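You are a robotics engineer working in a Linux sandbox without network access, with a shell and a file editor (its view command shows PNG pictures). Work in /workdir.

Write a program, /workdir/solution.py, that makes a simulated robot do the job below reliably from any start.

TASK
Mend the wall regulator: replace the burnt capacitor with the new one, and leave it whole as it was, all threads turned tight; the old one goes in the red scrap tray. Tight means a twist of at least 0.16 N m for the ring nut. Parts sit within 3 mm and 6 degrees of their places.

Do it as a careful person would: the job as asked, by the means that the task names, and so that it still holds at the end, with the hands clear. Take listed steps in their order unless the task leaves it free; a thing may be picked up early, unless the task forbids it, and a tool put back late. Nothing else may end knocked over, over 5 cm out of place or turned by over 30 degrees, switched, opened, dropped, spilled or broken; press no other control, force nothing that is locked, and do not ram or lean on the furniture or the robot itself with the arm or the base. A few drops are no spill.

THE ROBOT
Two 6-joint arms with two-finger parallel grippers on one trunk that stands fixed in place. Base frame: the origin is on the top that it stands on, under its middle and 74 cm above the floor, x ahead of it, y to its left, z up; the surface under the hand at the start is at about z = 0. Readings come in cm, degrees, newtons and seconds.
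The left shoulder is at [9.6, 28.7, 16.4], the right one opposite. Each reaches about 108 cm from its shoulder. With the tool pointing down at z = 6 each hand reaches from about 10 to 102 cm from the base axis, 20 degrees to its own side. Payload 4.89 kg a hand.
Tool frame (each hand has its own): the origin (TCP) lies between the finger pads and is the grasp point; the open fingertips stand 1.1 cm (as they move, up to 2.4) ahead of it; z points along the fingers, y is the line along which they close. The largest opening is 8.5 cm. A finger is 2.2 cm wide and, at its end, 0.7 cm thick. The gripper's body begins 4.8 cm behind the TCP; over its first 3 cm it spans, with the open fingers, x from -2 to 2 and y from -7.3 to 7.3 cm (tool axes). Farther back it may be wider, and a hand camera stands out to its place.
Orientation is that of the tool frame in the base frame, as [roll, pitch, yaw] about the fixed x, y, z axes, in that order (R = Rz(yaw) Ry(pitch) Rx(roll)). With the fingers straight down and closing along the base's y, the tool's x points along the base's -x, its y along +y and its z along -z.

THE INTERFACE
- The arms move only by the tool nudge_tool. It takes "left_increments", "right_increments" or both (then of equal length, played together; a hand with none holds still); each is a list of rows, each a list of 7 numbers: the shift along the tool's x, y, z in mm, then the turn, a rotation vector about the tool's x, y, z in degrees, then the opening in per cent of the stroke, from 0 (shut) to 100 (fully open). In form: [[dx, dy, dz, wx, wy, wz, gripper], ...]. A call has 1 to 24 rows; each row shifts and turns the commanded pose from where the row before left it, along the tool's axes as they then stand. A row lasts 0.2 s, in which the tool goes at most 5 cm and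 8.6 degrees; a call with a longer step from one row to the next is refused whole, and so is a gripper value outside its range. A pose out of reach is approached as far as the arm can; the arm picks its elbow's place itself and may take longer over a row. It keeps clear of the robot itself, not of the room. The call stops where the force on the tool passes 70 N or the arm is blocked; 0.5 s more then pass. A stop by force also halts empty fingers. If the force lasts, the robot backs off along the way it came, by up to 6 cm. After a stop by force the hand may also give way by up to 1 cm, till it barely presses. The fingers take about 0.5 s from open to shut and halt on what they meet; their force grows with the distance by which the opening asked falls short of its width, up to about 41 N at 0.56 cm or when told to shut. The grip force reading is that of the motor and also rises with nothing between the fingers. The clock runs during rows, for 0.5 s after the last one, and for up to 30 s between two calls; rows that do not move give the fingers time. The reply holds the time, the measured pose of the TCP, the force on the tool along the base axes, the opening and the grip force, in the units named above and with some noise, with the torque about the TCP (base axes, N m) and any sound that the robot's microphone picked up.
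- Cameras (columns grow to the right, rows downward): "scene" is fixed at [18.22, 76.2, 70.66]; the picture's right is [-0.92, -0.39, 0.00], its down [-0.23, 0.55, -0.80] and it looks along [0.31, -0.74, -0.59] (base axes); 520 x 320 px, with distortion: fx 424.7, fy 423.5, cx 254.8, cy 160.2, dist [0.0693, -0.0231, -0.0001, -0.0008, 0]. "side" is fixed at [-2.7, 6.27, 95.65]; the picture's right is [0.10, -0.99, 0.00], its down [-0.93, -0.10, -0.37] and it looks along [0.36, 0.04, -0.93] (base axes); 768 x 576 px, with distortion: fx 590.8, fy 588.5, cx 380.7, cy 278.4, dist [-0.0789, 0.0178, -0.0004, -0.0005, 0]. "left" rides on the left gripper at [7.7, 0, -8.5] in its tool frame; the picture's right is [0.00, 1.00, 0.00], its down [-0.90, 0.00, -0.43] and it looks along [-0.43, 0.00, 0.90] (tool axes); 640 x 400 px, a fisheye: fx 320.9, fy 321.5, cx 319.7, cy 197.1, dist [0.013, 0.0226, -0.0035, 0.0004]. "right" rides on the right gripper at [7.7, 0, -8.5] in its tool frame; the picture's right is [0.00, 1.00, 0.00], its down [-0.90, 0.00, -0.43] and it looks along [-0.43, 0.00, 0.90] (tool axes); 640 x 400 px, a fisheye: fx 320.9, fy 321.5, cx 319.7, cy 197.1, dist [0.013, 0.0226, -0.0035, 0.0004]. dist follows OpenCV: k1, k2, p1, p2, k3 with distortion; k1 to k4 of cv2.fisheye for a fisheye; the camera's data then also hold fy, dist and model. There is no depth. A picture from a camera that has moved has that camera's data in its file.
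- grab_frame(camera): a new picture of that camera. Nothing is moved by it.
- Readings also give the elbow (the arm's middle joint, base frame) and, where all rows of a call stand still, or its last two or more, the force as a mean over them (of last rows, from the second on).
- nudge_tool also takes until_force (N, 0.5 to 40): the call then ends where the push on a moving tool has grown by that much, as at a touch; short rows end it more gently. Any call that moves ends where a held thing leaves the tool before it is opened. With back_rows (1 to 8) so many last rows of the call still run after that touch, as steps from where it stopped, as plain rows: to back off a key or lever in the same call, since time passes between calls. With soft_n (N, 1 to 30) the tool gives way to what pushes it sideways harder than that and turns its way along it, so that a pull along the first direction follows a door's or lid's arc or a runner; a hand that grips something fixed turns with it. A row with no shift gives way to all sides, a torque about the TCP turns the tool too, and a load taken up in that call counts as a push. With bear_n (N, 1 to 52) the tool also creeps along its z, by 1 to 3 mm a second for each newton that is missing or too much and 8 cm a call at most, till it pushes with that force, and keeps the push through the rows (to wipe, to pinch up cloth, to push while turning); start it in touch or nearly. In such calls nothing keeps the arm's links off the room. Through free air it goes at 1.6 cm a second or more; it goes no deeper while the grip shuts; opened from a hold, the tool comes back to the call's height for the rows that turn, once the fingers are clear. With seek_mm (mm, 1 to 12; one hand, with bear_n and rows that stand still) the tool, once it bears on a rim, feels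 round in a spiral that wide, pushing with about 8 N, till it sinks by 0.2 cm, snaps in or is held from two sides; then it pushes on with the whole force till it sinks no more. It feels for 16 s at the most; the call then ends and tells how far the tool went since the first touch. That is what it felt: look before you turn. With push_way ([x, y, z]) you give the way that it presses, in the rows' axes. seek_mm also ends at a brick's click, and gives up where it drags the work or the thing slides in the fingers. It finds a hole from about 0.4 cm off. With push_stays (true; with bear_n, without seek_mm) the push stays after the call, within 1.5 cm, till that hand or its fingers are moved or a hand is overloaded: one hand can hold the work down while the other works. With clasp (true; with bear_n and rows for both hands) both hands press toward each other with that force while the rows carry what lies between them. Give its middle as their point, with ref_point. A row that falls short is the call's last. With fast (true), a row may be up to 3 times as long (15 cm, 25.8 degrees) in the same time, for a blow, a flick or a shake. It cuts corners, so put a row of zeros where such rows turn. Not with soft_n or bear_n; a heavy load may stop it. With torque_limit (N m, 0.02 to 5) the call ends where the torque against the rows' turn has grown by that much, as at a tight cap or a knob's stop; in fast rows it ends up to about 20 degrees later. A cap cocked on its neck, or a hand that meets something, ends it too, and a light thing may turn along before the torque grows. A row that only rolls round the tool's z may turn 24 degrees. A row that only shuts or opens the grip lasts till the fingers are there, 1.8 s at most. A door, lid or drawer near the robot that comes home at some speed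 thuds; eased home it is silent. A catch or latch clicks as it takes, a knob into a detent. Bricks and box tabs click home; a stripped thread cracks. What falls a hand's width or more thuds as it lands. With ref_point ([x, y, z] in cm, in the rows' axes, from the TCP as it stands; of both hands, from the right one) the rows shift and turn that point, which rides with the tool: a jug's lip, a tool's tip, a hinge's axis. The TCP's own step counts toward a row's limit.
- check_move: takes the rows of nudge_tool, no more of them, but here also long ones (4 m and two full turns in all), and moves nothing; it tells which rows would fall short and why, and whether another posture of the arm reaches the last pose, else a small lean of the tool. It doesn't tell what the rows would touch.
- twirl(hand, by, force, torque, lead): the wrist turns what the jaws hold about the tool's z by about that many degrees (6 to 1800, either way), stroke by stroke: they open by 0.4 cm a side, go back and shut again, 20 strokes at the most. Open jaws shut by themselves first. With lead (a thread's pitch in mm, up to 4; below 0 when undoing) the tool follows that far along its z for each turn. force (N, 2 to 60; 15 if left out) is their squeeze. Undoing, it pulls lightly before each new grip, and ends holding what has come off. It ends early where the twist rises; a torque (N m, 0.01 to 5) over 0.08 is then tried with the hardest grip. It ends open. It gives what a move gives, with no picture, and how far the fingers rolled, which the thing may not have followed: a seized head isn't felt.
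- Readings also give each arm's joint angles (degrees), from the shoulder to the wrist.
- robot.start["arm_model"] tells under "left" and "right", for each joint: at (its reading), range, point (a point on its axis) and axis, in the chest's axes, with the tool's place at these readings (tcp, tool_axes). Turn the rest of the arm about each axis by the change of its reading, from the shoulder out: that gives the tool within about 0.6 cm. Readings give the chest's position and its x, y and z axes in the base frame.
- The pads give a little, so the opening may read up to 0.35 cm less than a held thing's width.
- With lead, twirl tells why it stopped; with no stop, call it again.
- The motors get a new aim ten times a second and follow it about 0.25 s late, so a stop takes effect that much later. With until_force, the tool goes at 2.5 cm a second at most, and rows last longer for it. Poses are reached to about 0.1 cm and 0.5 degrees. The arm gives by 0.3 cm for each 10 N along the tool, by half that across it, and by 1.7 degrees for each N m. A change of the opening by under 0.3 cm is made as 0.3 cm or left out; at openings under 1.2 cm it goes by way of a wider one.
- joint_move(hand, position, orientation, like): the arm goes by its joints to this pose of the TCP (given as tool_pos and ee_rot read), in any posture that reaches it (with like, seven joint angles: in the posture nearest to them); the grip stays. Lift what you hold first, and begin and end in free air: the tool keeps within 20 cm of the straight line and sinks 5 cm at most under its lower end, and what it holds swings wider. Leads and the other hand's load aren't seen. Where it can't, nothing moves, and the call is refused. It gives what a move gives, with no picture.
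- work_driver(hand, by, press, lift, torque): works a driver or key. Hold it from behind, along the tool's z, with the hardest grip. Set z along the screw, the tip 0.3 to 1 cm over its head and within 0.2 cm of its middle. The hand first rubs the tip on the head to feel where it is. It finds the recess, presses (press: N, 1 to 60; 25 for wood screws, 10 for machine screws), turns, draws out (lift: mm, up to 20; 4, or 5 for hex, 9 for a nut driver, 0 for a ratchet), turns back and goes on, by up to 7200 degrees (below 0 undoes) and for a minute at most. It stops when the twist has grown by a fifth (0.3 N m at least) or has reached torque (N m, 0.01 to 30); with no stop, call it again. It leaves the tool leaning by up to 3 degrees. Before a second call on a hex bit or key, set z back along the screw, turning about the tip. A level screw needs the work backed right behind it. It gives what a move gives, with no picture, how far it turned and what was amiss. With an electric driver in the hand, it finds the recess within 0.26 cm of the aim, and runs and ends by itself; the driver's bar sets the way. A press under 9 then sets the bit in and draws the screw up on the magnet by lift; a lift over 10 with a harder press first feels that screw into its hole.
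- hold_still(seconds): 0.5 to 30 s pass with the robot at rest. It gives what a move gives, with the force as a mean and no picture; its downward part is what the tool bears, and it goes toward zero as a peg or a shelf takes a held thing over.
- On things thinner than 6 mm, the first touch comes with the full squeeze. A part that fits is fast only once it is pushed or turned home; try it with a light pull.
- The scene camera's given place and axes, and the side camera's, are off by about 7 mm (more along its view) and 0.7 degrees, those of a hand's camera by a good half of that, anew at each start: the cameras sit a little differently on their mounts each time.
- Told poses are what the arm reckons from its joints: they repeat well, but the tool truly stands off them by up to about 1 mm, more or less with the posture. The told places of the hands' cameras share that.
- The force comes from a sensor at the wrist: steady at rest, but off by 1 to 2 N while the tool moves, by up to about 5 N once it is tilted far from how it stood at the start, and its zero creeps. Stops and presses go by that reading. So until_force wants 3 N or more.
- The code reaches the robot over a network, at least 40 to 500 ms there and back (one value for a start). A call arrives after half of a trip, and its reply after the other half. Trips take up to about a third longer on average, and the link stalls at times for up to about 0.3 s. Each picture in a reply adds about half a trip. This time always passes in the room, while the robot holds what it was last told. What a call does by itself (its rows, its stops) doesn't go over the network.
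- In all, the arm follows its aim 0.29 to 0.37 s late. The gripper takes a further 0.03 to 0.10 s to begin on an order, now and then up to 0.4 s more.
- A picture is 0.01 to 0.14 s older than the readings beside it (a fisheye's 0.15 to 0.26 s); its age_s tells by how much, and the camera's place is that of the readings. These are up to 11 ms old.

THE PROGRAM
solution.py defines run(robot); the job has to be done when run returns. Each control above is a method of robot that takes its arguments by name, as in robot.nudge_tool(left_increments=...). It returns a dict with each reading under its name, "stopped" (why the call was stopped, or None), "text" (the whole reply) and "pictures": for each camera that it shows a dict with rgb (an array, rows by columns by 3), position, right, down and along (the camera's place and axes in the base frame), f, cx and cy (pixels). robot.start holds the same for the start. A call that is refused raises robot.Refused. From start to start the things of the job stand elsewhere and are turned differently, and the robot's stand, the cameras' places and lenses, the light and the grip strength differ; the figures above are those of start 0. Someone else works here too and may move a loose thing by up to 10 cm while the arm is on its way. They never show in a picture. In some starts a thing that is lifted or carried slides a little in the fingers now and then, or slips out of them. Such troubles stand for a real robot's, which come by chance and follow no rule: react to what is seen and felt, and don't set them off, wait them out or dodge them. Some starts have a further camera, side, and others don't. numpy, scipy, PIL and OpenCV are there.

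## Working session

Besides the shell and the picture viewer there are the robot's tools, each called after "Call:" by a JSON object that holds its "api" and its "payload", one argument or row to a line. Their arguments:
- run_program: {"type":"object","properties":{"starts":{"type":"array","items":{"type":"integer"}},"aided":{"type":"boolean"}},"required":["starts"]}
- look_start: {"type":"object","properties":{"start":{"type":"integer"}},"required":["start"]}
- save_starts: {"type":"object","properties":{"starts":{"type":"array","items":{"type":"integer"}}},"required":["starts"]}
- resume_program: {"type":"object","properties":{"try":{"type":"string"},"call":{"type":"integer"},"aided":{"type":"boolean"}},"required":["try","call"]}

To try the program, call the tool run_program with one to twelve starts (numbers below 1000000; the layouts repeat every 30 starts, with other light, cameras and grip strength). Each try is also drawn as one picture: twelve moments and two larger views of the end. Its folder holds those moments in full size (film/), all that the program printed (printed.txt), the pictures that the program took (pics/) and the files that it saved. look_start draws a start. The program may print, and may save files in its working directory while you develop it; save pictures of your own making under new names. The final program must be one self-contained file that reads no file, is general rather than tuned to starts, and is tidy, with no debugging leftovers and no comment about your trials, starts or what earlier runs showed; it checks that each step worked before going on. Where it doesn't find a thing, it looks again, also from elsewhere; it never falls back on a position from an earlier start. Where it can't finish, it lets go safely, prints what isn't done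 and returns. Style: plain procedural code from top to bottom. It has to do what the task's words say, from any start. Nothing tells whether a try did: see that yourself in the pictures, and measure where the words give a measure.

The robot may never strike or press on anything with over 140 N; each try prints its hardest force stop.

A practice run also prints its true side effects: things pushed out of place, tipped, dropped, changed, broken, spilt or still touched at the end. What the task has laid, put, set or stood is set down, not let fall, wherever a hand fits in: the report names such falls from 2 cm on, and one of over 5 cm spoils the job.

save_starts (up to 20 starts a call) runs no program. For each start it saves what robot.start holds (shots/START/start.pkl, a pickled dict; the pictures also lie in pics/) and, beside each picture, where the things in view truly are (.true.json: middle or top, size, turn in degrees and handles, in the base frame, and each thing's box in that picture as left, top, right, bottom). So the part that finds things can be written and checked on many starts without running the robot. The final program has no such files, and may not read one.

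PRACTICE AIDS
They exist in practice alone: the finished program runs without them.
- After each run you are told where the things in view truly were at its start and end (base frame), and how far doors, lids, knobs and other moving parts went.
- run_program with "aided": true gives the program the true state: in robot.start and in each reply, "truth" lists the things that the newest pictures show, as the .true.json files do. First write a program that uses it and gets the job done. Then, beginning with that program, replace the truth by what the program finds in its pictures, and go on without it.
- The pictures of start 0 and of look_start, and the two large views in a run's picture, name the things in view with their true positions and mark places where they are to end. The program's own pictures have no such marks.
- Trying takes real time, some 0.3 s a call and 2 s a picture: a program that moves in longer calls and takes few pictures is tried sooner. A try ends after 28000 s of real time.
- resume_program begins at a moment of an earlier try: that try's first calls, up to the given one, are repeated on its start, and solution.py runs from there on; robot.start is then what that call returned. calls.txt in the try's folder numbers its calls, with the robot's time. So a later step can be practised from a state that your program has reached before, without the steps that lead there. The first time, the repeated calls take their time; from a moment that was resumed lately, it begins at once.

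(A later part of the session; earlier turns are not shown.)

```bash
cd /workdir && cat src/b_vision.py
```

```text
# ---------------------------------------------------------------- seeing

def ramp(values, low, high):
    return np.clip((values - low) / (high - low), 0, 1)


def read_colours(rgb):
    """For each kind of colour: how much of it a pixel has, and a picture that is high inside its edges."""
    rgb = cv2.GaussianBlur(rgb.astype(np.float32), (0, 0), 0.8) + 4
    pixels = rgb[::4, ::4].reshape(-1, 3)
    pixels = pixels[pixels[:, 2] >= np.percentile(pixels[:, 2], 30)]
    blueness = pixels[:, 2] / pixels[:, 0]
    shades = rgb / np.median(pixels[blueness >= np.percentile(blueness, 40)], axis=0)
    red, green, blue = cv2.split(shades)
    bench = ramp(shades.max(2) / shades.min(2), 1.42, 1.25) * ramp(blue, 0.4, 0.55)
    yellow = ramp(np.minimum(red, green) / blue, 1.45, 1.75) * ramp(red, 0.6, 0.9)
    scarlet = ramp(red / green, 1.9, 2.5)
    pale = ramp(red / blue, 1.15, 1.35) * ramp(red, 0.85, 1.15) * (1 - yellow) * (1 - scarlet)
    return {"bench": (bench, bench),
            "pale": (pale, red),
            "dark": (ramp(blue, 0.72, 0.55) * ramp(red, 1.15, 0.95) * (1 - scarlet), -blue),
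            "board": ((1 - bench) * (1 - pale) * (1 - scarlet), -blue),
            "yellow": (yellow * ramp(red + green, 1.2, 2.6), (red + green) / 2),
            "red": (scarlet, red - green)}


def take_view(hand):
    picture = job["robot"].grab_frame(camera=hand)["pictures"][hand]
    return {"hand": hand, "picture": picture, **read_colours(picture["rgb"])}


def camera_of(view):
    """The place and the axes of the camera that took a view, with the correction of its mount."""
    picture, mount = view["picture"], mounts.get(view["hand"], np.zeros(6))
    axes = np.column_stack([picture["right"], picture["down"], picture["along"]])
    return picture["position"] + axes @ mount[:3], axes @ Rotation.from_rotvec(mount[3:], degrees=True).as_matrix()


def pixels_of(view, points):
    picture = view["picture"]
    position, axes = camera_of(view)
    local = (points - position) @ axes
    radius = np.hypot(local[..., :1], local[..., 1:2]) + 1e-9
    angle = np.arctan2(radius, local[..., 2:])
    bent = angle * np.polyval([*picture["dist"][::-1], 1], np.minimum(angle, 1.3) ** 2)
    return local[..., :2] * bent / radius * [picture["f"], picture["fy"]] + [picture["cx"], picture["cy"]]


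def pixels_on(view, place, points, scale=1.0):
    """Where points show that are given in the axes of a thing at this place."""
    return pixels_of(view, place[:3] + turned(np.multiply(points, [scale, scale, 1]), place[3]))


def sample(image, pixels, outside=np.nan):
    return ndimage.map_coordinates(image, [pixels[..., 1], pixels[..., 0]], order=1, cval=outside)


def plan_of(view, colour, points, height):
    """How much of a colour shows over these points of the bench, at a height."""
    points = np.concatenate([points, np.full((*points.shape[:-1], 1), height)], axis=-1)
    return sample(view[colour][0], pixels_of(view, points), 0.0)


def share_of(view, colour, place, points):
    return sample(view[colour][0], pixels_on(view, place, points), 0.0).mean()


def rim_of(size):
    """Points round a footprint, and the outward direction at each. A square size stands for a disc."""
    if size[0] == size[1]:
        outward = np.array([turned([1, 0, 0], angle) for angle in range(0, 360, 8)])
        return outward * size[0] / 2, outward
    points, outward = [], []
    for yaw in range(0, 360, 90):
        depth, length = size[:2] if yaw % 180 == 0 else size[1::-1]
        shares = np.linspace(-0.42, 0.42, int(6 + 2 * length))
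        points += [turned([depth / 2, share * length, 0], yaw) for share in shares]
        outward += [turned([1, 0, 0], yaw)] * len(shares)
    return np.array(points), np.array(outward)


def outline_of(view, colour, size, place):
    """Points of a thing's outline as the camera sees it, in the thing's axes, and points 0.01 cm further along it."""
    rim, outward = rim_of(size)
    eye = turned(camera_of(view)[0] - place[:3], -place[3])
    foot_shows = (np.sum(outward * (eye - rim), axis=1) > 0) & (colour not in LIT_FROM_ABOVE)
    points = np.array([rim, rim + 0.01 * turned(outward, 90)])
    points[..., 2] = np.where(foot_shows, 0, size[2])
    if size[1] == size[2]:      # a disc that stands on its edge
        radius, lean = size[2] / 2, np.arctan2(eye[1], eye[2] - size[2] / 2)
        points[..., 2] = np.where(foot_shows, -1, 1) * np.sqrt(np.maximum(radius ** 2 - points[..., 1] ** 2, 0))
        points[..., 1:] = turned(points[..., 1:], -np.degrees(lean)) + [0, radius]
    return points


def trace_edges(view, colour, size, place, scale, reach):
    """Look for a thing's outline within reach of where it should be.

    Returns the outline's points on the thing, the pixels where their edges are, and the edges' normals."""
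    rim, further = outline_of(view, colour, size, place)
    pixels = pixels_on(view, place, rim, scale)
    tangents = pixels_on(view, place, further, scale) - pixels
    per_cm = 100 * np.median(np.linalg.norm(tangents, axis=1))
    normals = tangents[:, ::-1] * [-1, 1] / np.linalg.norm(tangents, axis=1, keepdims=True)
    steps = np.linspace(-1, 1, 41) * max(2.5, reach * per_cm)
    probes = pixels[:, None] + steps[:, None] * normals[:, None]
    fall = np.nan_to_num(sample(view[colour][1], probes - normals[:, None])
                         - sample(view[colour][1], probes + normals[:, None]))
    best = np.argmax(fall * np.exp(-(steps / steps[-1]) ** 2), axis=1)
    steepest = fall[np.arange(len(best)), best]
    peak = np.maximum(fall - 0.7 * steepest[:, None], 0) * (np.abs(steps - steps[best, None]) < 2.5)
    sharp = steepest > 0.06
    offsets = peak[sharp] @ steps / peak[sharp].sum(axis=1)
    return rim[sharp], pixels[sharp] + offsets[:, None] * normals[sharp], normals[sharp]


def edge_errors(view, edges, place, scale=1.0):
    rim, found, normals = edges
    return np.sum((pixels_on(view, place, rim, scale) - found) * normals, axis=1)


def fit_outline(view, colour, size, place):
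    """Fit a thing's outline to a view. Returns its place, its scale and the share of the outline that was seen."""
    def placed(values):
        return np.array([values[0], values[1], place[2], values[2]])

    def errors(values):
        drift = 30 * (values[3] - 1), 0.01 * (values[2] - place[3])
        return [*edge_errors(view, edges, placed(values), values[3]), *drift]

    values = np.array([place[0], place[1], place[3], 1.0])
    for reach in (0.35 + size[0] / 20, 0.3, 0.12):
        edges = trace_edges(view, colour, size, placed(values), values[3], reach)
        if len(edges[0]) < 12:
            return place, 1.0, 0.0
        values = optimize.least_squares(errors, values, loss="cauchy", f_scale=1 + 4 * reach, x_scale=[1, 1, 20, 0.3]).x
    support = np.sum(np.abs(errors(values)[:-2]) < 1.3) / len(rim_of(size)[0])
    return placed(values), values[3], support


def likely_places(view, colour, size, level, allowed):
    """Rough places (x, y, yaw) where a patch of this colour and size stands out from what lies round it."""
    fine = CORNER + CELL / 2 * np.stack(np.mgrid[0:2 * GRID.shape[0], 0:2 * GRID.shape[1]], axis=-1)
    plan = plan_of(view, colour, fine, level + size[2])
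    if colour not in LIT_FROM_ABOVE:
        plan = np.minimum(plan, plan_of(view, colour, fine, level))
    if colour == "yellow":
        plan = ndimage.grey_closing(plan, 5)
    half = int((max(size[:2]) * 0.6 + 1.5) * 2 / CELL)
    offsets = np.stack(np.mgrid[-half:half + 1, -half:half + 1], axis=-1) * CELL / 2
    yaws = [0] if size[0] == size[1] else range(0, 180, 10)
    scores = []
    for yaw in yaws:
        beyond = np.max(np.abs(turned(offsets, -yaw)) - np.array(size[:2]) / 2, axis=-1)
        if size[0] == size[1]:
            beyond = np.linalg.norm(offsets, axis=-1) - size[0] / 2
        inner, outer = beyond < -0.05, (beyond > 0.2) & (beyond < 1.0)
        scores.append(cv2.filter2D(plan, -1, inner / inner.sum() - outer / outer.sum(), borderType=cv2.BORDER_CONSTANT))
    score = np.max(scores, axis=0) * allowed[cells(fine)]
    peaks = np.argwhere((score > 0.25) & (score == ndimage.maximum_filter(score, int(half / 2) + 3)))
    return [(*fine[i, j], yaws[np.argmax([layer[i, j] for layer in scores])])
            for i, j in sorted(peaks, key=lambda peak: -score[tuple(peak)])[:10]]


def looks_of(name):
    """The colour by which a thing is known, and the sizes that it may show."""
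    if name == "regulator" and "cover" not in fitted:
        return "board", [(*SIZE[name][:2], SEAT["cover"][1])]
    return COLOUR[name], [SIZE[name]] + (TOPPLED.get(name, []) if name in fallen or name in lying else [])


def floors_for(name):
    """The heights at which a thing may lie, each with a map of where."""
    floors = {0: GRID[..., 0] > 2}
    if name in TOPPLED:
        for other, height in (("tray", 0.4), ("cover", 3.1), ("regulator", 3.5 if "cover" in fitted else 0.8)):
            if other in places:
                floors[height] = gap_to(other, GRID) == 0
                floors[0] &= ~floors[height]
        for other in places:
            if other != name and other in TOPPLED:
                floors = {height: where & (gap_to(other, GRID) > 0.3) for height, where in floors.items()}
    if name == "cover" and name in fallen:
        floors[1.2] = gap_to("regulator", GRID) < 3
    if name in ("knob", "nut") and name in fallen:
        floors[SEAT["knob"][1]] = np.linalg.norm(GRID - seat_of(name)[:2], axis=-1) < 0.8
    return floors


def pointer_yaw(view, place):
    """The yaw of the knob at this place, opposite to its white line, or None if no line shows."""
    angles = np.arange(360)
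    spoke = [[radius, 0, SIZE["knob"][2]] for radius in (0.6, 0.8, 1.0, 1.2)]
    spokes = np.array([turned(spoke, angle) for angle in angles])
    light = sample(view["pale"][1], pixels_on(view, place, spokes), 0.0).mean(axis=1)
    if light.max() < np.median(light) + 0.3:
        return None
    weights = np.maximum(light - (light.max() + np.median(light)) / 2, 0)
    return wrap(place[3] + 180 + np.degrees(np.angle(weights @ np.exp(1j * np.radians(angles)))))


def knob_skew(view):
    """By how much the knob on the regulator is turned from OFF, or None if it or its line does not show."""
    place, _, support = fit_outline(view, "dark", SIZE["knob"], seat_of("knob"))
    yaw = pointer_yaw(view, place) if support > 0.6 else None
    return None if yaw is None else wrap(yaw - places["regulator"][3])


def print_yaw(view, place):
    """The yaw of the new capacitor at this place, told by its print, or None if no print shows."""
    def light(spots):
        return sample(view["yellow"][1], pixels_on(view, place, [(*spot, SIZE["new capacitor"][2]) for spot in spots]), 0.0)

    middle, margins = (light([(u, v) for u in sides for v in np.linspace(-1.1, 1.1, 23)]).mean()
                       for sides in ((-0.15, 0, 0.15), (-0.5, 0.5)))
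    if middle > 0.95 * margins:
        return None
    return wrap(place[3] + 180 * (light(PRINT_BLANKS).sum() < light(-np.array(PRINT_BLANKS)).sum()))


def hole_yaw(view, place):
    """The yaw of the cover at this place, told by its hole, or None if its hollow side is up."""
    def light(spots):
        return np.median(sample(view["pale"][1], pixels_on(view, place, spots + SIZE["cover"][2] * UP), 0.0))

    rim, outward = rim_of(SIZE["cover"])
    if light(rim - 0.6 * outward) < 0.9 * light(rim - 0.1 * outward):
        return None
    hole = rim_of((0.4, 0.4))[0] + [SEAT["nut"][0], 0, 0]
    return wrap(place[3] + 180 * (light(-hole) < light(hole)))


def nearest_yaw(name, place):
    """Of the yaws that a thing's outline allows, the one that is nearest to how it lay before."""
    before = places.get(name, place)[3]
    return wrap(before + wrap(place[3] - before, 180) * (SIZE[name][0] != SIZE[name][1]))


def facing(view, name, place):
    """Which way a thing points, as its marks show or else as before; None if it is face down."""
    by_marks = {"knob": pointer_yaw, "new capacitor": print_yaw, "cover": hole_yaw}
    if name in by_marks:
        return by_marks[name](view, place)
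    yaw = nearest_yaw(name, place)
    if name == "regulator" and "knob" in fitted:
        spots = rim_of((1, 1))[0] + [SEAT["knob"][0], 0, SEAT["knob"][1] + 0.8]
        ends = [share_of(view, "dark", np.array([*place[:3], yaw + turn]), spots) for turn in (0, 180)]
        yaw += 180 * (ends[1] > ends[0] + 0.3)
    return wrap(yaw)


def is_the_right_capacitor(view, name, place, size):
    clean = share_of(view, "yellow", place, rim_of((0.7, 0.7))[0] + [0, 0, size[2]]) > 0.4
    return clean if name == "new capacitor" else not clean or name in fallen or name in lying


def sightings(view, name):
    """Merit, place and size of everything in a view that looks like this thing."""
    colour, sizes = looks_of(name)
    for size, (level, allowed) in product(sizes, floors_for(name).items()):
        rim, outward = rim_of(size)
        if size == SIZE["nut"]:
            guesses = likely_places(view, "dark", (NUT_BORE, NUT_BORE, 0), level + size[2], allowed)
        else:
            guesses = likely_places(view, colour, size, level, allowed)
        known = [places[name]] if name in places else []
        known += [seat_of(name)] if name in fallen and name in SEAT else []
        guesses += [place[[0, 1, 3]] for place in known if allowed[cells(place)]]
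        for x, y, yaw in guesses:
            place, scale, support = fit_outline(view, colour, size, np.array([x, y, level, yaw]))
            if support < 0.6 or abs(scale - 1.01) > 0.1 or not allowed[cells(place)]:
                continue
            if level == 0 and share_of(view, "bench", place, rim + 1.2 * outward) < 0.3:
                continue
            if level == 0 and support < 0.75 and share_of(view, colour, place, rim + 0.6 * outward + size[2] * UP) > 0.25:
                continue
            if colour != "yellow" or is_the_right_capacitor(view, name, place, size):
                moved = np.linalg.norm(place[:2] - places.get(name, place)[:2])
                yield support - 2 * abs(scale - 1.01) - moved / 100, place, size


def notice(view, name):
    """Look for a thing in a view and note its place and how it lies. Returns whether it was seen."""
    _, place, size = max(sightings(view, name), key=lambda sighting: sighting[0], default=(0, None, None))
    if place is None:
        return False
    yaw = None if size in TOPPLED.get(name, []) else facing(view, name, place)
    if yaw is None and (name in fallen or name in lying):
        places[name], lying[name] = place, size
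    else:
        places[name] = np.array([*place[:3], nearest_yaw(name, place) if yaw is None else yaw])
        lying.pop(name, None)
    return True


def fit_mount(views):
    """Find the correction of a camera's mount with which its views of the regulator agree."""
    def errors(values):
        mounts[hand] = values[:6]
        place = np.array([values[6], values[7], 0, values[8]])
        return np.concatenate([edge_errors(view, edges, place) for view, edges in traced] + [MOUNT_STIFFNESS * values[:6]])

    hand, traced = views[0]["hand"], []
    colour, (size,) = looks_of("regulator")
    for view in views:
        place, scale, support = fit_outline(view, colour, size, places["regulator"])
        if support > 0.7:
            traced.append((view, trace_edges(view, colour, size, place, scale, 0.12)))
    if len(traced) < 3:
        raise Mishap("the regulator was not seen from enough sides")
    fit = optimize.least_squares(errors, [0] * 6 + list(places["regulator"][[0, 1, 3]]), loss="soft_l1")
    mounts[hand] = fit.x[:6]
    if np.median(np.abs(fit.fun)) > 1:
        del mounts[hand]
        raise Mishap("the views of the regulator do not agree")
    places["regulator"] = np.array([fit.x[6], fit.x[7], 0, fit.x[8]])


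def map_bench(views):
    """Note where the bench is bare, and keep room over what else stands on it as if that rose steeply."""
    bare = np.max([plan_of(view, "bench", GRID, 0) for view in views], axis=0) > 0.5
    for name in places:
        bare |= gap_to(name, GRID) < 1.5
    blocked = ndimage.grey_opening(ndimage.grey_closing(~bare, 5), 5)
    depth = np.zeros(blocked.shape)
    for i in np.flatnonzero(GRID[:, 0, 0] > 24):
        depth[i] = (depth[i - 1] + CELL) * blocked[i]
    height = np.minimum(2.8 * ndimage.maximum_filter1d(depth, 11, axis=1), 27) * ndimage.grey_dilation(blocked, 3)
    job["bare"] = ~blocked
    job["tall"] = ndimage.distance_transform_edt(height[..., None] <= np.arange(40), sampling=(CELL, CELL, 1))
```

```bash
cd /workdir && cat src/c_plan.py
```

```text
# ---------------------------------------------------------------- looking for things

def viewpoints(hand, place, yaw, heights):
    """Poses from which the hand's camera shows a place, the handiest first."""
    partner = partner_of(hand)
    for height in heights:
        for turn in (0, 30, -30, 60, -60, 90, -90, 130, -130, 180):
            for back, aside in ((2.5, 0), (6, 0), (3, 5), (3, -5), (-2, 0)):
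                pose = np.array([*(place[:2] - turned([back, aside], yaw + turn)), height, yaw + turn, 0])
                if clearance(hand, pose, partner) > 0.3:
                    yield pose


def view_from(hand, poses):
    """A picture from the first of these poses that the hand can get to, or None."""
    make_way_for(hand)
    jaws[hand] = STROKE
    for _, pose in zip(range(12), poses):
        way, room = route(hand, pose_of(hand), pose, HOVER)
        if room > -0.5 and within_reach(hand, way):
            glide(hand, way[1:], settle=2)
            return take_view(hand)
    return None


def look(hand, name, yaw):
    """Find a thing from close by. Where it is not seen, look from other sides and from high above."""
    misses, seen = 0, True
    for _ in range(8):
        if not seen and misses % 3 == 2:
            seen = any(notice(view, name) for view in overview())
        aim, height = places[name].copy(), HOVER if seen else 20
        view = view_from(hand, viewpoints(hand, aim, yaw + (0, 100, -100)[misses % 3], (height, height + 6, height + 13)))
        seen = view is not None and notice(view, name)
        if seen and height == HOVER and np.linalg.norm(places[name][:2] - aim[:2]) < 3:
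            return view
        misses += not seen
        if misses > 2:
            fallen.add(name)
    raise Mishap(f"the {name} is not to be seen")


def overview():
    """Pictures of the whole bench, one from each hand that is free."""
    views = [view_from(hand, [OVERVIEW[hand]]) for hand in SIDE if job["steadying"] != hand]
    return [view for view in views if view]


def survey():
    """Raise the hands, find the regulator, the new capacitor and the tray, and map the bench."""
    for hand in sorted(SIDE, key=lambda hand: abs(pose_of(hand)[1])):
        glide(hand, [at_height(pose_of(hand), REST[hand][2]), REST[hand]])
    views = overview()
    wanted = ("regulator", "tray", "new capacitor")
    for x, y in ((24, 5), (36, 5), (26, -16), (30, 22), (None, None)):
        for name in wanted:
            for view in views:
                if name not in places:
                    notice(view, name)
        missing = [name for name in wanted if name not in places]
        if not missing:
            return map_bench(views)
        if x is not None:
            view = view_from("left" if y > 0 else "right", [np.array([x, y, 31.0, 180, -25])])
            views += [view] if view else []
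    raise Mishap("not found on the bench: " + ", ".join(missing))


def calibrate(hand):
    """Correct the told place of a hand's camera from pictures of the regulator from several sides."""
    views = [look(hand, "regulator", places["regulator"][3])]
    for turn, height in ((-100, HOVER), (-45, 17), (45, 14), (100, HOVER)):
        place = places["regulator"]
        views.append(view_from(hand, viewpoints(hand, place, place[3] + turn, (height, height + 5))))
    fit_mount([view for view in views if view])


# ---------------------------------------------------------------- choosing places and grasps

def needs_room(name):
    """Discs (how far along the thing, radius) that a thing and the fingers round it take up."""
    return ((-3, 5.2), (0, 6), (3, 5.2)) if name in ("regulator", "cover") else ((0, 5.5),)


def spare_room(name, place):
    room = room_without(name)
    return min(room[cells(along(place, shift, 0))] - radius for shift, radius in needs_room(name))


def free_places(name, yaws, near):
    """Places on the bare bench with room for a thing, the nearest first."""
    room = room_without(name)
    points = GRID[::3, ::3].reshape(-1, 2)
    found = []
    for yaw in yaws:
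        spare = np.min([room[cells(points + turned([shift, 0], yaw))] - radius for shift, radius in needs_room(name)], 0)
        found += [[x, y, 0, yaw] for x, y in points[(spare > 0) & (points[:, 0] > 10)]]
    found = np.array(found).reshape(-1, 4)
    cost = np.linalg.norm(found[:, :2] - near[:2], axis=1) + np.abs(wrap(found[:, 3] - near[3])) / 20
    return found[np.argsort(cost)]


def fingers_fit(name, pose, width):
    """Whether the open fingers come down clear of all other things."""
    across = tool_axes(pose)[:, 1] * (width / 2 + 1.2)
    middle = pose[:3] + tool_axes(pose)[:, 2] * tip_reach(width)
    tips = np.array([middle + across, middle - across])
    return all(gap_to(other, tips).min() > 1.2 or gap_to(other, middle) == 0 or top_of(other) < middle[2]
               for other in places if other != name)


def plan_grasp(name, source, targets, hands, tilts=(0,), turns=None):
    """A hand, a grasp (turn, tilt) and the first of the targets to which these can bring a thing."""
    if turns is None:
        length, width, _ = size_of(name)
        turns = range(0, 360, 30 if length == width else 180 if length > STROKE else 90)
    options = []
    for hand in hands:
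        partner = partner_of(hand)
        for turn in turns:
            for tilt in tilts:
                pick = grasp_pose(name, source, turn, tilt)
                room = room_at(hand, pick, name, partner, True)
                if room < -1.5 or (name not in fitted and not fingers_fit(name, pick, grasp_width(name, turn))):
                    continue
                best = -np.inf
                for rank, target in enumerate(targets[:150]):
                    put = grasp_pose(name, target, turn, tilt)
                    both = min(room, room_at(hand, put, name, partner))
                    if both > best + 0.3 and both > -1.5:
                        best = both
                        swing = sum(abs(unwound(hand, a)[3] - unwound(hand, b)[3])
                                    for a, b in ((pose_of(hand), pick), (pick, put)))
                        cost = -3 * min(both, 1.5) + abs(tilt) / 10 + swing / 120 + rank / 50 + hands.index(hand)
                        options.append((cost, hand, (turn, tilt), target, pick, put))
                    if both >= min(room, 1.5):
                        break
    for _, hand, grasp, target, pick, put in sorted(options, key=lambda option: option[0])[:12]:
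        make_way_for(hand)
        there = route(hand, pose_of(hand), pick, HOVER)[0]
        onward = route(hand, pick, put, max(pick[2], put[2]) + 1)[0]
        if within_reach(hand, there + onward[1:]):
            return hand, grasp, target
    return None


def site_room(place):
    """The least clearance of both arms over the two-handed work on a regulator at this place."""
    holder = "left" if wrap(place[3]) < 0 else "right"
    worker = OTHER[holder]
    nut = along(place, *SEAT["nut"])
    work = [("knob", grasp_pose("knob", along(place, *SEAT["knob"]), 0, 20))]
    work += [("nut", grasp_pose("nut", nut, turn, 0)) for turn in (0, -84, 84)]
    least = np.inf
    for part, pose in work:
        hold = steadying_pose(place, part)
        least = min(least, headroom(hold, "regulator") + 1)
        if part == "nut" and abs(wrap(pose[3] - place[3]) - unwound(worker, pose)[3]
                                 + unwound(worker, work[1][1])[3]) > 1:
            return -np.inf
        for height in (0, 9):
            least = min(least, clearance(holder, at_height(hold, hold[2] + height), arm_shape(worker, pose)[0], True),
                        clearance(worker, at_height(pose, pose[2] + height), arm_shape(holder, hold)[0], True))
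            if least < 0:
                return least
    return least


def is_work_site(place, spare):
    return spare_room("regulator", place) > spare - 2 and site_room(place) > spare


def work_sites():
    """Places where both hands can work on the regulator, the nearest first."""
    good, tight = [], []
    for place in free_places("regulator", [*range(-135, -44, 15), *range(45, 136, 15)], places["regulator"]):
        if 16 < place[0] < 46 and abs(place[1]) < 26 and len(good) < 25:
            spare = site_room(place)
            if spare > 0.8:
                (good if spare > 2 else tight).append(place)
    return good + tight
```

```bash
cd /workdir && cat src/d_steps.py
```

```text
# ---------------------------------------------------------------- handling things

def take(hand, name, place, grasp):
    close_on(hand, grasp_pose(name, place, *grasp), grasp_width(name, grasp[0]), name,
             spare=1.2 if name in fitted and name != "cover" else 2.0)
    if name == "regulator":
        job.setdefault("home", place)
    lift_off(hand, name, grasp)


def fetch(name, targets, hands, tilts=(0,)):
    """Look at a loose thing and pick it up. Returns the hand and the target, or None if no grasp serves."""
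    for _ in range(3):
        plan = plan_grasp(name, places[name], targets(), hands, tilts)
        if not plan:
            return None
        hand, (turn, _), _ = plan
        look(hand, name, places[name][3] + turn)
        plan = plan_grasp(name, places[name], targets(), [hand], tilts)
        if plan:
            take(hand, name, places[name], plan[1])
            return hand, plan[2]
    return None


def bring(name, targets):
    """Bring a loose thing to the first of the targets that a hand can serve."""
    fetched = fetch(name, targets, [job["worker"], OTHER[job["worker"]]], (0, 20, -20, 35, -35))
    if not fetched:
        raise Mishap(f"no hand can move the {name}")
    set_down(*fetched)


def is_handy(name, place):
    """Whether the working hand can take a part up from here, and the steadying hand stays clear of it."""
    hand, site = job["worker"], places["regulator"]
    partner = arm_shape(OTHER[hand], steadying_pose(site, "nut"))[0]
    if np.linalg.norm(partner[CAMERA_BALL, :2] - place[:2]) < 4 + max(SIZE[name]) / 2:
        return False
    poses = [grasp_pose(name, np.array([*place[:3], site[3]]), turn, 0) for turn in (0, 45, -45)]
    return all(clearance(hand, at_height(pose, height), partner) > 1 for pose in poses for height in (pose[2], HOVER))


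def parking(name, yaw):
    """Free and handy places near the regulator."""
    free = free_places(name, [yaw], along(places["regulator"], 5, 0))
    return list(islice((place for place in free if is_handy(name, place)), 20))


def park(hand):
    """Set the held thing down: a part beside the regulator if there is room, else on the nearest free place."""
    name, partner = held[hand], partner_of(hand)
    here = pose_of(hand)[:4] - [0, 0, 0, job["grasp"][0]]
    yaws = here[3] + np.array([0, 45, -45, 90, -90])
    handy = (place for yaw in yaws if name != "regulator" for place in parking(name, yaw)[:8])
    for place in chain(handy, free_places(name, yaws, here)[:300]):
        if room_at(hand, grasp_pose(name, place, *job["grasp"]), name, partner) > 0.5:
            return set_down(hand, place)
    raise Mishap(f"there is no room to put the {name} down")


def free_hands():
    """Put down what is held and draw both hands up."""
    for hand in (job["worker"], OTHER[job["worker"]]):
        if hand in held:
            park(hand)
        let_go(hand)


def rolling_hand(name, place):
    """A hand that has room to turn a part over at this place, or None."""
    poses = [grasp_pose(name, place, 0, tilt) for tilt in ROLL_TILTS[::3]]
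    for hand in (job["worker"], OTHER[job["worker"]]):
        partner = partner_of(hand)
        crosses_stop = np.ptp([unwound(hand, pose)[3] for pose in poses]) > 1
        if not crosses_stop and all(room_at(hand, pose, name, partner) > 0.7 for pose in poses):
            return hand
    return None


def roll_over(name, quarters):
    """Turn a part over on the bench by quarter turns, about the line along which the fingers close."""
    def spots():
        free = free_places(name, range(0, 360, 30), places[name])
        return list(islice((place for place in free if rolling_hand(name, place)), 30))

    def ways():
        turns = range(0, 360, 30 if size_of(name)[0] == size_of(name)[1] else 180)
        options = [places[name] + [0, 0, 0, turn] for turn in turns]
        roomy = places[name][2] == 0 and spare_room(name, places[name]) > -1
        return [place for place in options if roomy and rolling_hand(name, place)]

    if not ways():
        bring(name, spots)
        look(job["worker"], name, places[name][3])
    if not ways():
        raise Mishap(f"there is no room to turn the {name} over")
    place = ways()[0]
    hand, width = rolling_hand(name, place), grasp_width(name, 0)
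    fallen.add(name)
    for quarter in range(quarters):
        length, _, height = size_of(name)
        spot = along(place, np.clip(length / 2 - 1.1, -0.3, 0.2), 0)
        leans = [grasp_pose(name, spot, 0, tilt) for tilt in ROLL_TILTS]
        if quarter == 0:
            close_on(hand, leans[0], width, name)
        else:
            glide(hand, [at_height(pose, pose[2] + 0.3) for pose in leans[::-1]])
            feel_down(hand, leans[0])
            if abs(set_jaws(hand, 0) - width) > 0.35:
                raise Mishap(f"the fingers did not close on the {name}")
        lift_off(hand, name, (0, 0))
        grip = tool_axes(leans[0]).T @ (leans[0][:3] - along(place, 0, height / 2)[:3])
        pivot = along(place, 0, np.hypot(length, height) / 2 + 0.8)[:3]
        swing = [np.array([*(pivot + tool_axes(pose) @ grip), *pose[3:]]) for pose in leans]
        glide(hand, swing)
        feel_down(hand, at_height(swing[-1], swing[-1][2] - pivot[2] + length / 2 - 0.3), gentle=1.0)
        places[held.pop(hand)], lying[name] = place, (height, width, length)
        set_jaws(hand, width + 1.2)
    let_go(hand)


def put_right(name):
    """Find a thing that got away; stand a part up and bring it where it is out of the way and handy."""
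    hand, parked = job["worker"], name in ("regulator", "tray", "burnt capacitor")
    for _ in range(7):
        look(hand, name, pose_of(hand)[3])
        place = places[name]
        if name in lying and name != "burnt capacitor":
            roll_over(name, 2 if lying[name] == SIZE[name] else 1)
        elif parked or (place[2] == 0 and spare_room(name, place) > -2 and is_handy(name, place)):
            return fallen.discard(name)
        else:
            bring(name, lambda: parking(name, places["regulator"][3]))
            parked = True
    raise Mishap(f"the {name} does not stand upright")


def steady(part):
    """Pinch the regulator anew with the other hand, for work on a part, and bear down on it."""
    hand, width = OTHER[job["worker"]], SIZE["regulator"][1]
    pose = steadying_pose(places["regulator"], part)
    if job["steadying"] == hand:
        set_jaws(hand, width + 1.4)
        if feel_down(hand, pose) or abs(set_jaws(hand, 0) - width) > 0.35:
            raise Mishap("the regulator could not be held")
    else:
        close_on(hand, pose, width, "regulator")
        job["steadying"] = hand
    if part == "nut":
        nudge(hand, [row(hand)] * 3, bear_n=8, push_way=list(tool_axes(pose).T @ -UP), push_stays=True)


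def look_at_regulator():
    return look(job["worker"], "regulator", places["regulator"][3])


def settle_regulator():
    """Have the regulator where both hands can work on it, seen from close by the working hand."""
    for moves in range(3):
        if "site" in job:
            look_at_regulator()
            if is_near(places["regulator"], job["site"]):
                return
        if is_work_site(places["regulator"], 0 if moves or mounts else 1.5):
            job["worker"] = "right" if wrap(places["regulator"][3]) < 0 else "left"
            if job["worker"] not in mounts:
                calibrate(job["worker"])
            look_at_regulator()
            if is_work_site(places["regulator"], -0.3):
                job["site"] = places["regulator"]
                return
        free_hands()
        bring("regulator", work_sites)
    raise Mishap("there is no place where both hands can work")


def fetch_part(name):
    """Pick a loose part up with the working hand, so that it can go to its seat."""
    for _ in range(2):
        if fetch(name, lambda: [seat_of(name)], [job["worker"]]):
            if name in lying:
                put_back(job["worker"])
                fallen.add(name)
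                raise Mishap(f"the {name} is not upright")
            return
        let_go(OTHER[job["worker"]])
        bring(name, lambda: parking(name, places["regulator"][3]))
        settle_regulator()
    raise Mishap(f"the {name} is out of the working hand's reach")


def insert(hand, above=0.0):
    """Lower the held part till it rests this far above its seat, feeling for the way in where it stops short.

    Returns False if nothing takes the part there."""
    name = held[hand]
    goal = grasp_pose(name, seat_of(name) + [0, 0, above, 0], *job["grasp"])
    carry(hand, goal)
    if not feel_down(hand, at_height(goal, goal[2] - 0.35), gentle=2.2):
        return False
    if pose_of(hand)[2] > goal[2] + 0.2:
        nudge(hand, [row(hand)] * 3, bear_n=10)
    for _ in range(2):
        if pose_of(hand)[2] > goal[2] + 0.45:
            nudge(hand, [row(hand)] * 3, bear_n=8, seek_mm=4)
    if pose_of(hand)[2] > goal[2] + 0.45:
        raise Mishap(f"the {name} stops {pose_of(hand)[2] - goal[2]:.1f} cm above its seat")
    return True


def fit_part(name, above=0.0):
    """Bring a loose part to its seat and draw the hand off it."""
    hand = job["worker"]
    fetch_part(name)
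    if not insert(hand, above):
        raise Mishap(f"the {name} does not meet its seat")
    fitted.add(name)
    let_go(hand, spare=1.0)


def press_home(name, spot, force):
    """Press on a fitted part with the shut fingertips, and make sure by touch that its top is at the right height."""
    hand, top = job["worker"], SEAT[name][1] + SIZE[name][2]
    goal = np.array([*along(places["regulator"], spot, top + tip_reach(0))[:3], pose_of(hand)[3], 0])
    set_jaws(hand, 0)
    travel(hand, at_height(goal, max(HOVER, goal[2] + 2)))
    if feel_down(hand, at_height(goal, goal[2] - 0.5), gentle=1.5) and pose_of(hand)[2] < goal[2] + 0.8:
        nudge(hand, [row(hand)] * 8, bear_n=force)
    excess = pose_of(hand)[2] - goal[2]
    glide(hand, [at_height(goal, max(HOVER, goal[2] + 2 + force / 25))], step=2)
    if abs(excess) > 0.22:
        fitted.discard(name)
        fallen.add(name)
        places[name] = seat_of(name)
        raise Mishap(f"the {name} is {excess:.1f} cm off its height")


def wind(hand, degrees, **options):
    """Turn the held nut clockwise, following its thread."""
    count = int(np.ceil(abs(degrees) / 24))
    rows = [row(hand, (0, 0, THREAD_PITCH * degrees / 360 / count), (0, 0, degrees / count))] * count
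    stopped = nudge(hand, rows, **options)["stopped"]
    if not stopped:
        job["nut raised"] -= THREAD_PITCH * degrees / 360
    return stopped


def nut_pose(turn):
    return grasp_pose("nut", seat_of("nut") + [0, 0, max(job["nut raised"], 0.05), 0], turn, 0)


def regrip_nut(hand, turn):
    """Open the fingers, roll the hand back to this turn against the regulator and grip the nut again."""
    degrees = wrap(pose_of(hand)[3] - places["regulator"][3]) - turn
    count = max(1, int(np.ceil(abs(degrees) / 24)))
    jaws[hand] = SIZE["nut"][0] + 1
    rows = [row(hand)] + [row(hand, turn=(0, 0, degrees / count))] * count
    rows += [row(hand, (0, 0, aims[hand][0][2] - nut_pose(turn)[2]))]
    jaws[hand] = 0
    nudge(hand, rows + [row(hand)])
    if abs(reading(hand, "gripper_width") - SIZE["nut"][0]) > 0.3:
        raise Mishap("the fingers lost the nut")


def draw_nut_tight(hand):
    """Twist the gripped nut up to its torque. Returns whether it took that torque almost at once."""
    reply = job["reading"] = job["robot"].twirl(hand=hand, by=2 * SWING, force=40, torque=TIGHT, lead=10 * THREAD_PITCH)
    aims[hand], jaws[hand] = measured(hand), reading(hand, "gripper_width")
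    job["nut raised"] -= THREAD_PITCH * reply["fingers rolled"] / 360
    return "rose to the torque" in (reply["stopped"] or "") and reply["fingers rolled"] < 15


# ---------------------------------------------------------------- the steps of the job

def pull_knob():
    if "knob" in fitted:
        settle_regulator()
        steady("knob")
        hand = job["worker"]
        take(hand, "knob", along(places["regulator"], SEAT["knob"][0] + 0.15, SEAT["knob"][1]), (0, 20))
        start = pose_of(hand)
        if glide(hand, [at_height(start, start[2] + 3)], step=0.2, until_force=40)["stopped"]:
            if pose_of(hand)[2] < start[2] + 2:
                put_back(hand)
                raise Mishap("the knob does not come off")
        park(hand)


def undo_nut():
    if "nut" in fitted:
        if job["steadying"] is None:
            settle_regulator()
        hand = job["worker"]
        steady("nut")
        look_at_regulator()
        close_on(hand, nut_pose(-SWING), SIZE["nut"][0], "nut", spare=1.2)
        for _ in range(22):
            wind(hand, -2 * SWING)
            pose = pose_of(hand)
            if job["nut raised"] > THREAD_LENGTH:
                job["nut raised"] = THREAD_LENGTH + 0.01
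                if not glide(hand, [at_height(pose, pose[2] + 1.5)], step=0.15, until_force=5)["stopped"]:
                    lift_off(hand, "nut", (SWING, 0))
                    park(hand)
                    break
                glide(hand, [pose], step=0.2)
            regrip_nut(hand, -SWING)
        else:
            raise Mishap("the nut does not come off")
    free_hands()


def lift_cover():
    if "cover" in fitted:
        settle_regulator()
        take(job["worker"], "cover", seat_of("cover"), (0, 0))
        park(job["worker"])


def tray_spots():
    tray = places["tray"]
    return [np.array([*along(tray, shift, 0.4)[:3], tray[3] + turn]) for shift in (0, 1.2, -1.2) for turn in (0, 90, 180, 270)]


def scrap_burnt_capacitor():
    name, hands = "burnt capacitor", [job["worker"], OTHER[job["worker"]]]
    plan = plan_grasp(name, seat_of(name) if name in fitted else places[name], tray_spots(), hands, turns=(0, 180))
    hand = plan[0] if plan else job["worker"]
    if name in fitted:
        look(hand, "tray", pose_of(hand)[3])
        settle_regulator()
        plan = plan_grasp(name, seat_of(name), tray_spots(), hands, turns=(0, 180))
        hand = plan[0] if plan else job["worker"]
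        take(hand, name, seat_of(name), plan[1] if plan else (0, 0))
        if plan:
            set_down(hand, plan[2])
        else:
            park(hand)
    for _ in range(3):
        if not notice(look(hand, "tray", pose_of(hand)[3]), name):
            look(hand, name, pose_of(hand)[3])
        if places[name][2] > 0 and gap_to("tray", places[name]) == 0:
            return
        bring(name, tray_spots)
    raise Mishap("the burnt capacitor is not in the tray")


def seat_new_capacitor():
    name = "new capacitor"
    settle_regulator()
    if name not in fitted:
        fit_part(name)
    press_home(name, SEAT[name][0], 20)


def put_cover_on():
    settle_regulator()
    if "cover" not in fitted:
        fit_part("cover")
    press_home("cover", -1, 15)


def start_nut():
    """Set the nut on its thread. One that the thread does not take lies upside down and is turned over."""
    hand = job["worker"]
    fetch_part("nut")
    job["grasp"] = SWING, 0
    if job["steadying"] is None or not insert(hand, THREAD_LENGTH):
        inverted = job["steadying"] is not None
        park(hand)
        let_go(OTHER[hand])
        if inverted:
            roll_over("nut", 2)
        raise Mishap("the thread does not take the nut")
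    fitted.add(held.pop(hand))
    job["nut raised"] = THREAD_LENGTH


def tighten_nut():
    """Run the nut down, then tighten it till it stays tight when the regulator is let go and held anew."""
    settle_regulator()
    steady("nut")
    look_at_regulator()
    hand = job["worker"]
    if "nut" in fitted:
        close_on(hand, nut_pose(SWING), SIZE["nut"][0], "nut", spare=1.2)
    else:
        start_nut()
    while job["nut raised"] > 0.15 and not wind(hand, 2 * SWING, torque_limit=0.15):
        regrip_nut(hand, SWING)
    tight_in_a_row = 0
    for _ in range(14):
        regrip_nut(hand, SWING)
        tight_in_a_row = tight_in_a_row + 1 if draw_nut_tight(hand) else 0
        if tight_in_a_row == 2:
            break
        steady("nut")
    else:
        raise Mishap("the nut does not come up tight")
    let_go(hand)
    if job["nut raised"] > 0.25:
        undo_nut()
        raise Mishap("the nut bound before it was down")
    let_go(OTHER[hand])


def push_knob_on():
    settle_regulator()
    hand = job["worker"]
    if "knob" not in fitted:
        job["snapped"] = False
        fit_part("knob", 0.12)
    for _ in range(5):
        askew = knob_skew(look_at_regulator())
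        if askew is not None and abs(askew) > 2.5:
            pose = grasp_pose("knob", seat_of("knob") + [0, 0, 0.3, 0], np.clip(askew / 2, -60, 60), 0)
            close_on(hand, pose, SIZE["knob"][0], "knob", spare=1.2)
            glide(hand, [pose_of(hand) - [0, 0, 0, np.clip(askew, -120, 120), 0]])
            let_go(hand, spare=1.0)
        elif job.get("knob pressed") and job["snapped"] and askew is not None:
            return
        else:
            press_home("knob", SEAT["knob"][0], 52)
            job["knob pressed"] = True
    raise Mishap("the knob does not snap home with its pointer at OFF")


def put_regulator_back():
    if "home" in job:
        if not is_near(places["regulator"], job["home"]):
            bring("regulator", lambda: [job["home"]])
        look(job["worker"], "regulator", pose_of(job["worker"])[3])
        if not is_near(places["regulator"], job["home"]):
            raise Mishap("the regulator is not where it was")


def attempt(title, step):
    """Carry out a step; where it goes wrong, clear up and try again. Returns whether it was done."""
    for failures in range(7):
        try:
            if failures:
                free_hands()
            for name in sorted(fallen.intersection(places)):
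                put_right(name)
            step()
            print("done:", title)
            return True
        except (Mishap, job["robot"].Refused) as trouble:
            print(f"{title}: {trouble}")
    return False


def withdraw():
    free_hands()
    for hand in SIDE:
        rest(hand)


def run(robot):
    job.update(robot=robot, reading=robot.start, steadying=None, worker="right", snapped=False)
    job.update({"nut raised": 0.0, "bare": np.ones(GRID.shape[:2], bool), "tall": np.full((*GRID.shape[:2], 1), 99.0)})
    jaws.update(left=STROKE, right=STROKE)
    aims.update({hand: measured(hand) for hand in SIDE})
    fitted.update(("knob", "nut", "cover", "burnt capacitor"))
    steps = [("find the things", survey),
             ("pull the knob off", pull_knob),
             ("undo the ring nut", undo_nut),
             ("lift the cover off", lift_cover),
             ("put the burnt capacitor in the tray", scrap_burnt_capacitor),
             ("seat the new capacitor", seat_new_capacitor),
             ("put the cover on", put_cover_on),
             ("tighten the ring nut", tighten_nut),
             ("push the knob on", push_knob_on),
             ("put the regulator back", put_regulator_back),
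             ("make sure of the scrap", scrap_burnt_capacitor)]
    for number, (title, step) in enumerate(steps):
        if not attempt(title, step):
            print("not done:", "; ".join(title for title, _ in steps[number:]))
            break
    fallen.clear()
    if not attempt("draw the hands clear", withdraw):
        print("not done: draw the hands clear")
```

```bash
cd /workdir && cat src/h_log.py src/x_drop.py res.py lg.sh vv.py; ls runs | tail -8; ls runs/037_start92 | head -50
```

```text
# ================================================================ harness: log
import time as _time, pickle as _pickle, sys as _sys
_T0=_time.time(); _H={'n':0}
_print=print
def _log(*a):
    with open('log.txt','a') as f: _print(*a,file=f)
def print(*a):
    _log(*a)
    if not str(a[0]).startswith(('  ','done')): _print(*a)
_NAMES={"regulator":"regulator base","cover":"regulator cover","tray":"red scrap tray","knob":"speed knob","nut":"ring nut","new capacitor":"new capacitor","burnt capacitor":"burnt capacitor"}
def _line(hand,what):
    r=job['reading']
    extra=[l[:170] for l in r['text'].split('\n') if not l.startswith(('left_','right_','chest','time_s','left joints allow','right joints allow','stopped in row','stops so far'))]
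    print(f"      t{r['time_s']:.0f} {hand[0]} {what}",np.round(pose_of(hand),2).tolist(),'F',reading(hand,'force'),'Tz',reading(hand,'wrist_torque')[2],'w',reading(hand,'gripper_width'),reading(hand,'grip_force'),'STOP '+r['stopped'][:90] if r['stopped'] else '',extra or '')
_nudge=nudge
def nudge(hand,rows,**o):
    try:
        return _nudge(hand,rows,**o)
    finally:
        who=[]; f=_sys._getframe(1)
        while f and len(who)<3: who.append(f.f_code.co_name); f=f.f_back
        _line(hand,f"{'<'.join(who)} n{len(rows)}")
_tight=draw_nut_tight
def draw_nut_tight(hand):
    try: return _tight(hand)
    finally: _line(hand,f"twirl rolled {job['reading'].get('fingers rolled')} raised {job['nut raised']:.2f}")
def take_view(hand):
    r=job["robot"].grab_frame(camera=hand); _H['n']+=1; p=r["pictures"][hand]
    return {"hand":hand,"picture":p,"truth":{t['name']:t for t in r.get('truth') or []},'n':_H['n'],**read_colours(p['rgb'])}
def _keep(view,name):
    p=dict(view['picture']); p['rgb']=cv2.imencode('.png',p['rgb'])[1]
    _pickle.dump(dict(hand=view['hand'],picture=p,truth=view['truth'],name=name,fitted=set(fitted),places=dict(places),fallen=set(fallen),lying=dict(lying),mounts=dict(mounts),steadying=job['steadying']),open(f"view{view['n']:03d}.pkl",'wb'))
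_notice=notice
def notice(view,name):
    _keep(view,name); ok=_notice(view,name); t=view['truth'].get(_NAMES[name])
    print('   view',view['n'],name,np.round(places[name],2).tolist() if ok else 'NOT SEEN',lying.get(name,''),('truth',t.get('centre',t.get('top')),t['yaw'],t.get('tilt')) if t else '')
    return ok
_skew=knob_skew
def knob_skew(view):
    a=_skew(view); print('   skew',a); return a
_fit_mount=fit_mount
def fit_mount(views):
    for v in views: _keep(v,'calib')
    _fit_mount(views); print('   mount',{k:np.round(m,2).tolist() for k,m in mounts.items()},np.round(places['regulator'],2))
_map_bench=map_bench
def map_bench(views):
    for v in views: _keep(v,'survey')
    _map_bench(views)
_attempt=attempt
_STATE=dict(places=places,fitted=fitted,fallen=fallen,lying=lying,aims=aims,jaws=jaws,held=held,mounts=mounts)
_RESUME=None
def attempt(title,step):
    _H['k']=_H.get('k',0)+1
    if _RESUME and _H['k']<=_RESUME['k']:
        if _H['k']==_RESUME['k']:
            job.update(_RESUME['job'])
            for k,v in _STATE.items(): v.clear(); v.update(_RESUME[k])
            job['reading']=job['robot'].hold_still(seconds=0.5)
        return True
    if _H['k']>_H.get('last',99): return True
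    ok=_attempt(title,step)
    j={k:v for k,v in job.items() if k not in('robot','reading')}; j['tall']=j['tall'].astype(np.float16)
    _pickle.dump(dict(_STATE,job=j,k=_H['k'],t=job['reading']['time_s']),open(f"state{_H['k']:02d}.pkl",'wb'))
    return ok
_run=run
def run(robot):
    try: _run(robot)
    finally: print('real seconds',round(_time.time()-_T0),'cpu',round(_time.process_time()))

# ================================================================ harness: injected drops
_DROPS={}; _COUNT={}
_glide=glide
def glide(hand,corners,step=4.5,settle=0,**o):
    if _sys._getframe(1).f_code.co_name=='carry' and step==2 and hand in held:
        name=held[hand]; _COUNT[name]=_COUNT.get(name,0)+1; d=_DROPS.get((name,_COUNT[name]))
        if d:
            k=int(len(corners)*d.get('at',0))
            if k: _glide(hand,corners[:k],step=2)
            if 'off' in d: _glide(hand,[pose_of(hand)+[*turned(d['off'],places['regulator'][3]),0,0,0]],step=2)
            p=pose_of(hand)
            if d.get('up') or d.get('tilt'): _glide(hand,[p+[0,0,d.get('up',0),0,0],p+[0,0,d.get('up',0),0,d.get('tilt',0)]],step=2)
            print('INJECTED drop of',name,np.round(pose_of(hand),1))
            job['robot'].nudge_tool(**{hand+'_increments':[[0,0,0,0,0,0,min(100,(reading(hand,'gripper_width')+2)*100/STROKE)]]})
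            if d.get('high',1): job['robot'].nudge_tool(**{hand+'_increments':[[0,0,-30,0,0,0,min(100,(reading(hand,'gripper_width')+2)*100/STROKE)]]}); aims[hand]=(aims[hand][0]-3*aims[hand][1][:,2],aims[hand][1])
            nudge(hand,[row(hand)])
    return _glide(hand,corners,step,settle,**o)
# res.py RUN STEP: append a resume state to solution.py and tell the call number
import sys,pickle,base64,zlib,re
run,k=sys.argv[1],int(sys.argv[2]); raw=open(f'runs/{run}/state{k:02d}.pkl','rb').read(); t=pickle.loads(raw)['t']
open('solution.py','a').write(f"\nimport base64,zlib\n_RESUME=_pickle.loads(zlib.decompress(base64.b64decode({base64.b64encode(zlib.compress(raw))!r})))\n")
print('time',t); print(''.join(l[:110].rstrip()+'\n' for l in open(f'runs/{run}/calls.txt') if any(abs(float(x)-t)<1.3 for x in re.findall(r'([\d.]+) s',l[:60])[:1])))
#!/bin/bash
# lg.sh run [from_t to_t]: compact log
f=runs/$1/log.txt
sed -e 's/STOP stopped in row \([0-9]*\) ([a-z]* hand): \(.\{0,28\}\).*/STOP \1 \2/' -e 's/^ *//' $f | awk -v a=${2:-0} -v b=${3:-99999} '/^t[0-9]/{t=substr($1,2)+0} (t>=a&&t<=b){print}' | cut -c1-220
import pickle,cv2,numpy as np,sys,glob
def load(f):
    d=pickle.load(open(f,'rb')); d['picture']['rgb']=cv2.imdecode(d['picture']['rgb'],1); return d
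if __name__=='__main__':
    out,cols,scale=sys.argv[1],int(sys.argv[2]),float(sys.argv[3]); ims=[]
    for f in sys.argv[4:]:
        d=load(f); im=cv2.resize(d['picture']['rgb'][...,::-1],None,fx=scale,fy=scale,interpolation=cv2.INTER_AREA if scale<1 else cv2.INTER_CUBIC).copy()
        cv2.putText(im,f.split('/')[-2][-7:]+' '+f[-7:-4]+' '+d['name'],(4,14),0,.45,(0,0,255),1); ims.append(im)
    while len(ims)%cols: ims.append(ims[0]*0)
    cv2.imwrite(out,np.vstack([np.hstack(ims[i:i+cols]) for i in range(0,len(ims),cols)]))
031_start64
031_start70
032_start60
033_start60
034_start60
035_start60
036_start60
037_start92
calls.txt
film
film.png
log.txt
pics
printed.txt
solution.py
state01.pkl
state02.pkl
state03.pkl
state04.pkl
view001.pkl
view002.pkl
view003.pkl
view004.pkl
view005.pkl
view006.pkl
view007.pkl
view008.pkl
view009.pkl
view010.pkl
view011.pkl
view012.pkl
view013.pkl
view014.pkl
view015.pkl
view016.pkl
view017.pkl
view018.pkl
view019.pkl
view020.pkl
view021.pkl
view022.pkl
view023.pkl
view024.pkl
view025.pkl
view026.pkl
view027.pkl
view028.pkl
view029.pkl
view030.pkl
```

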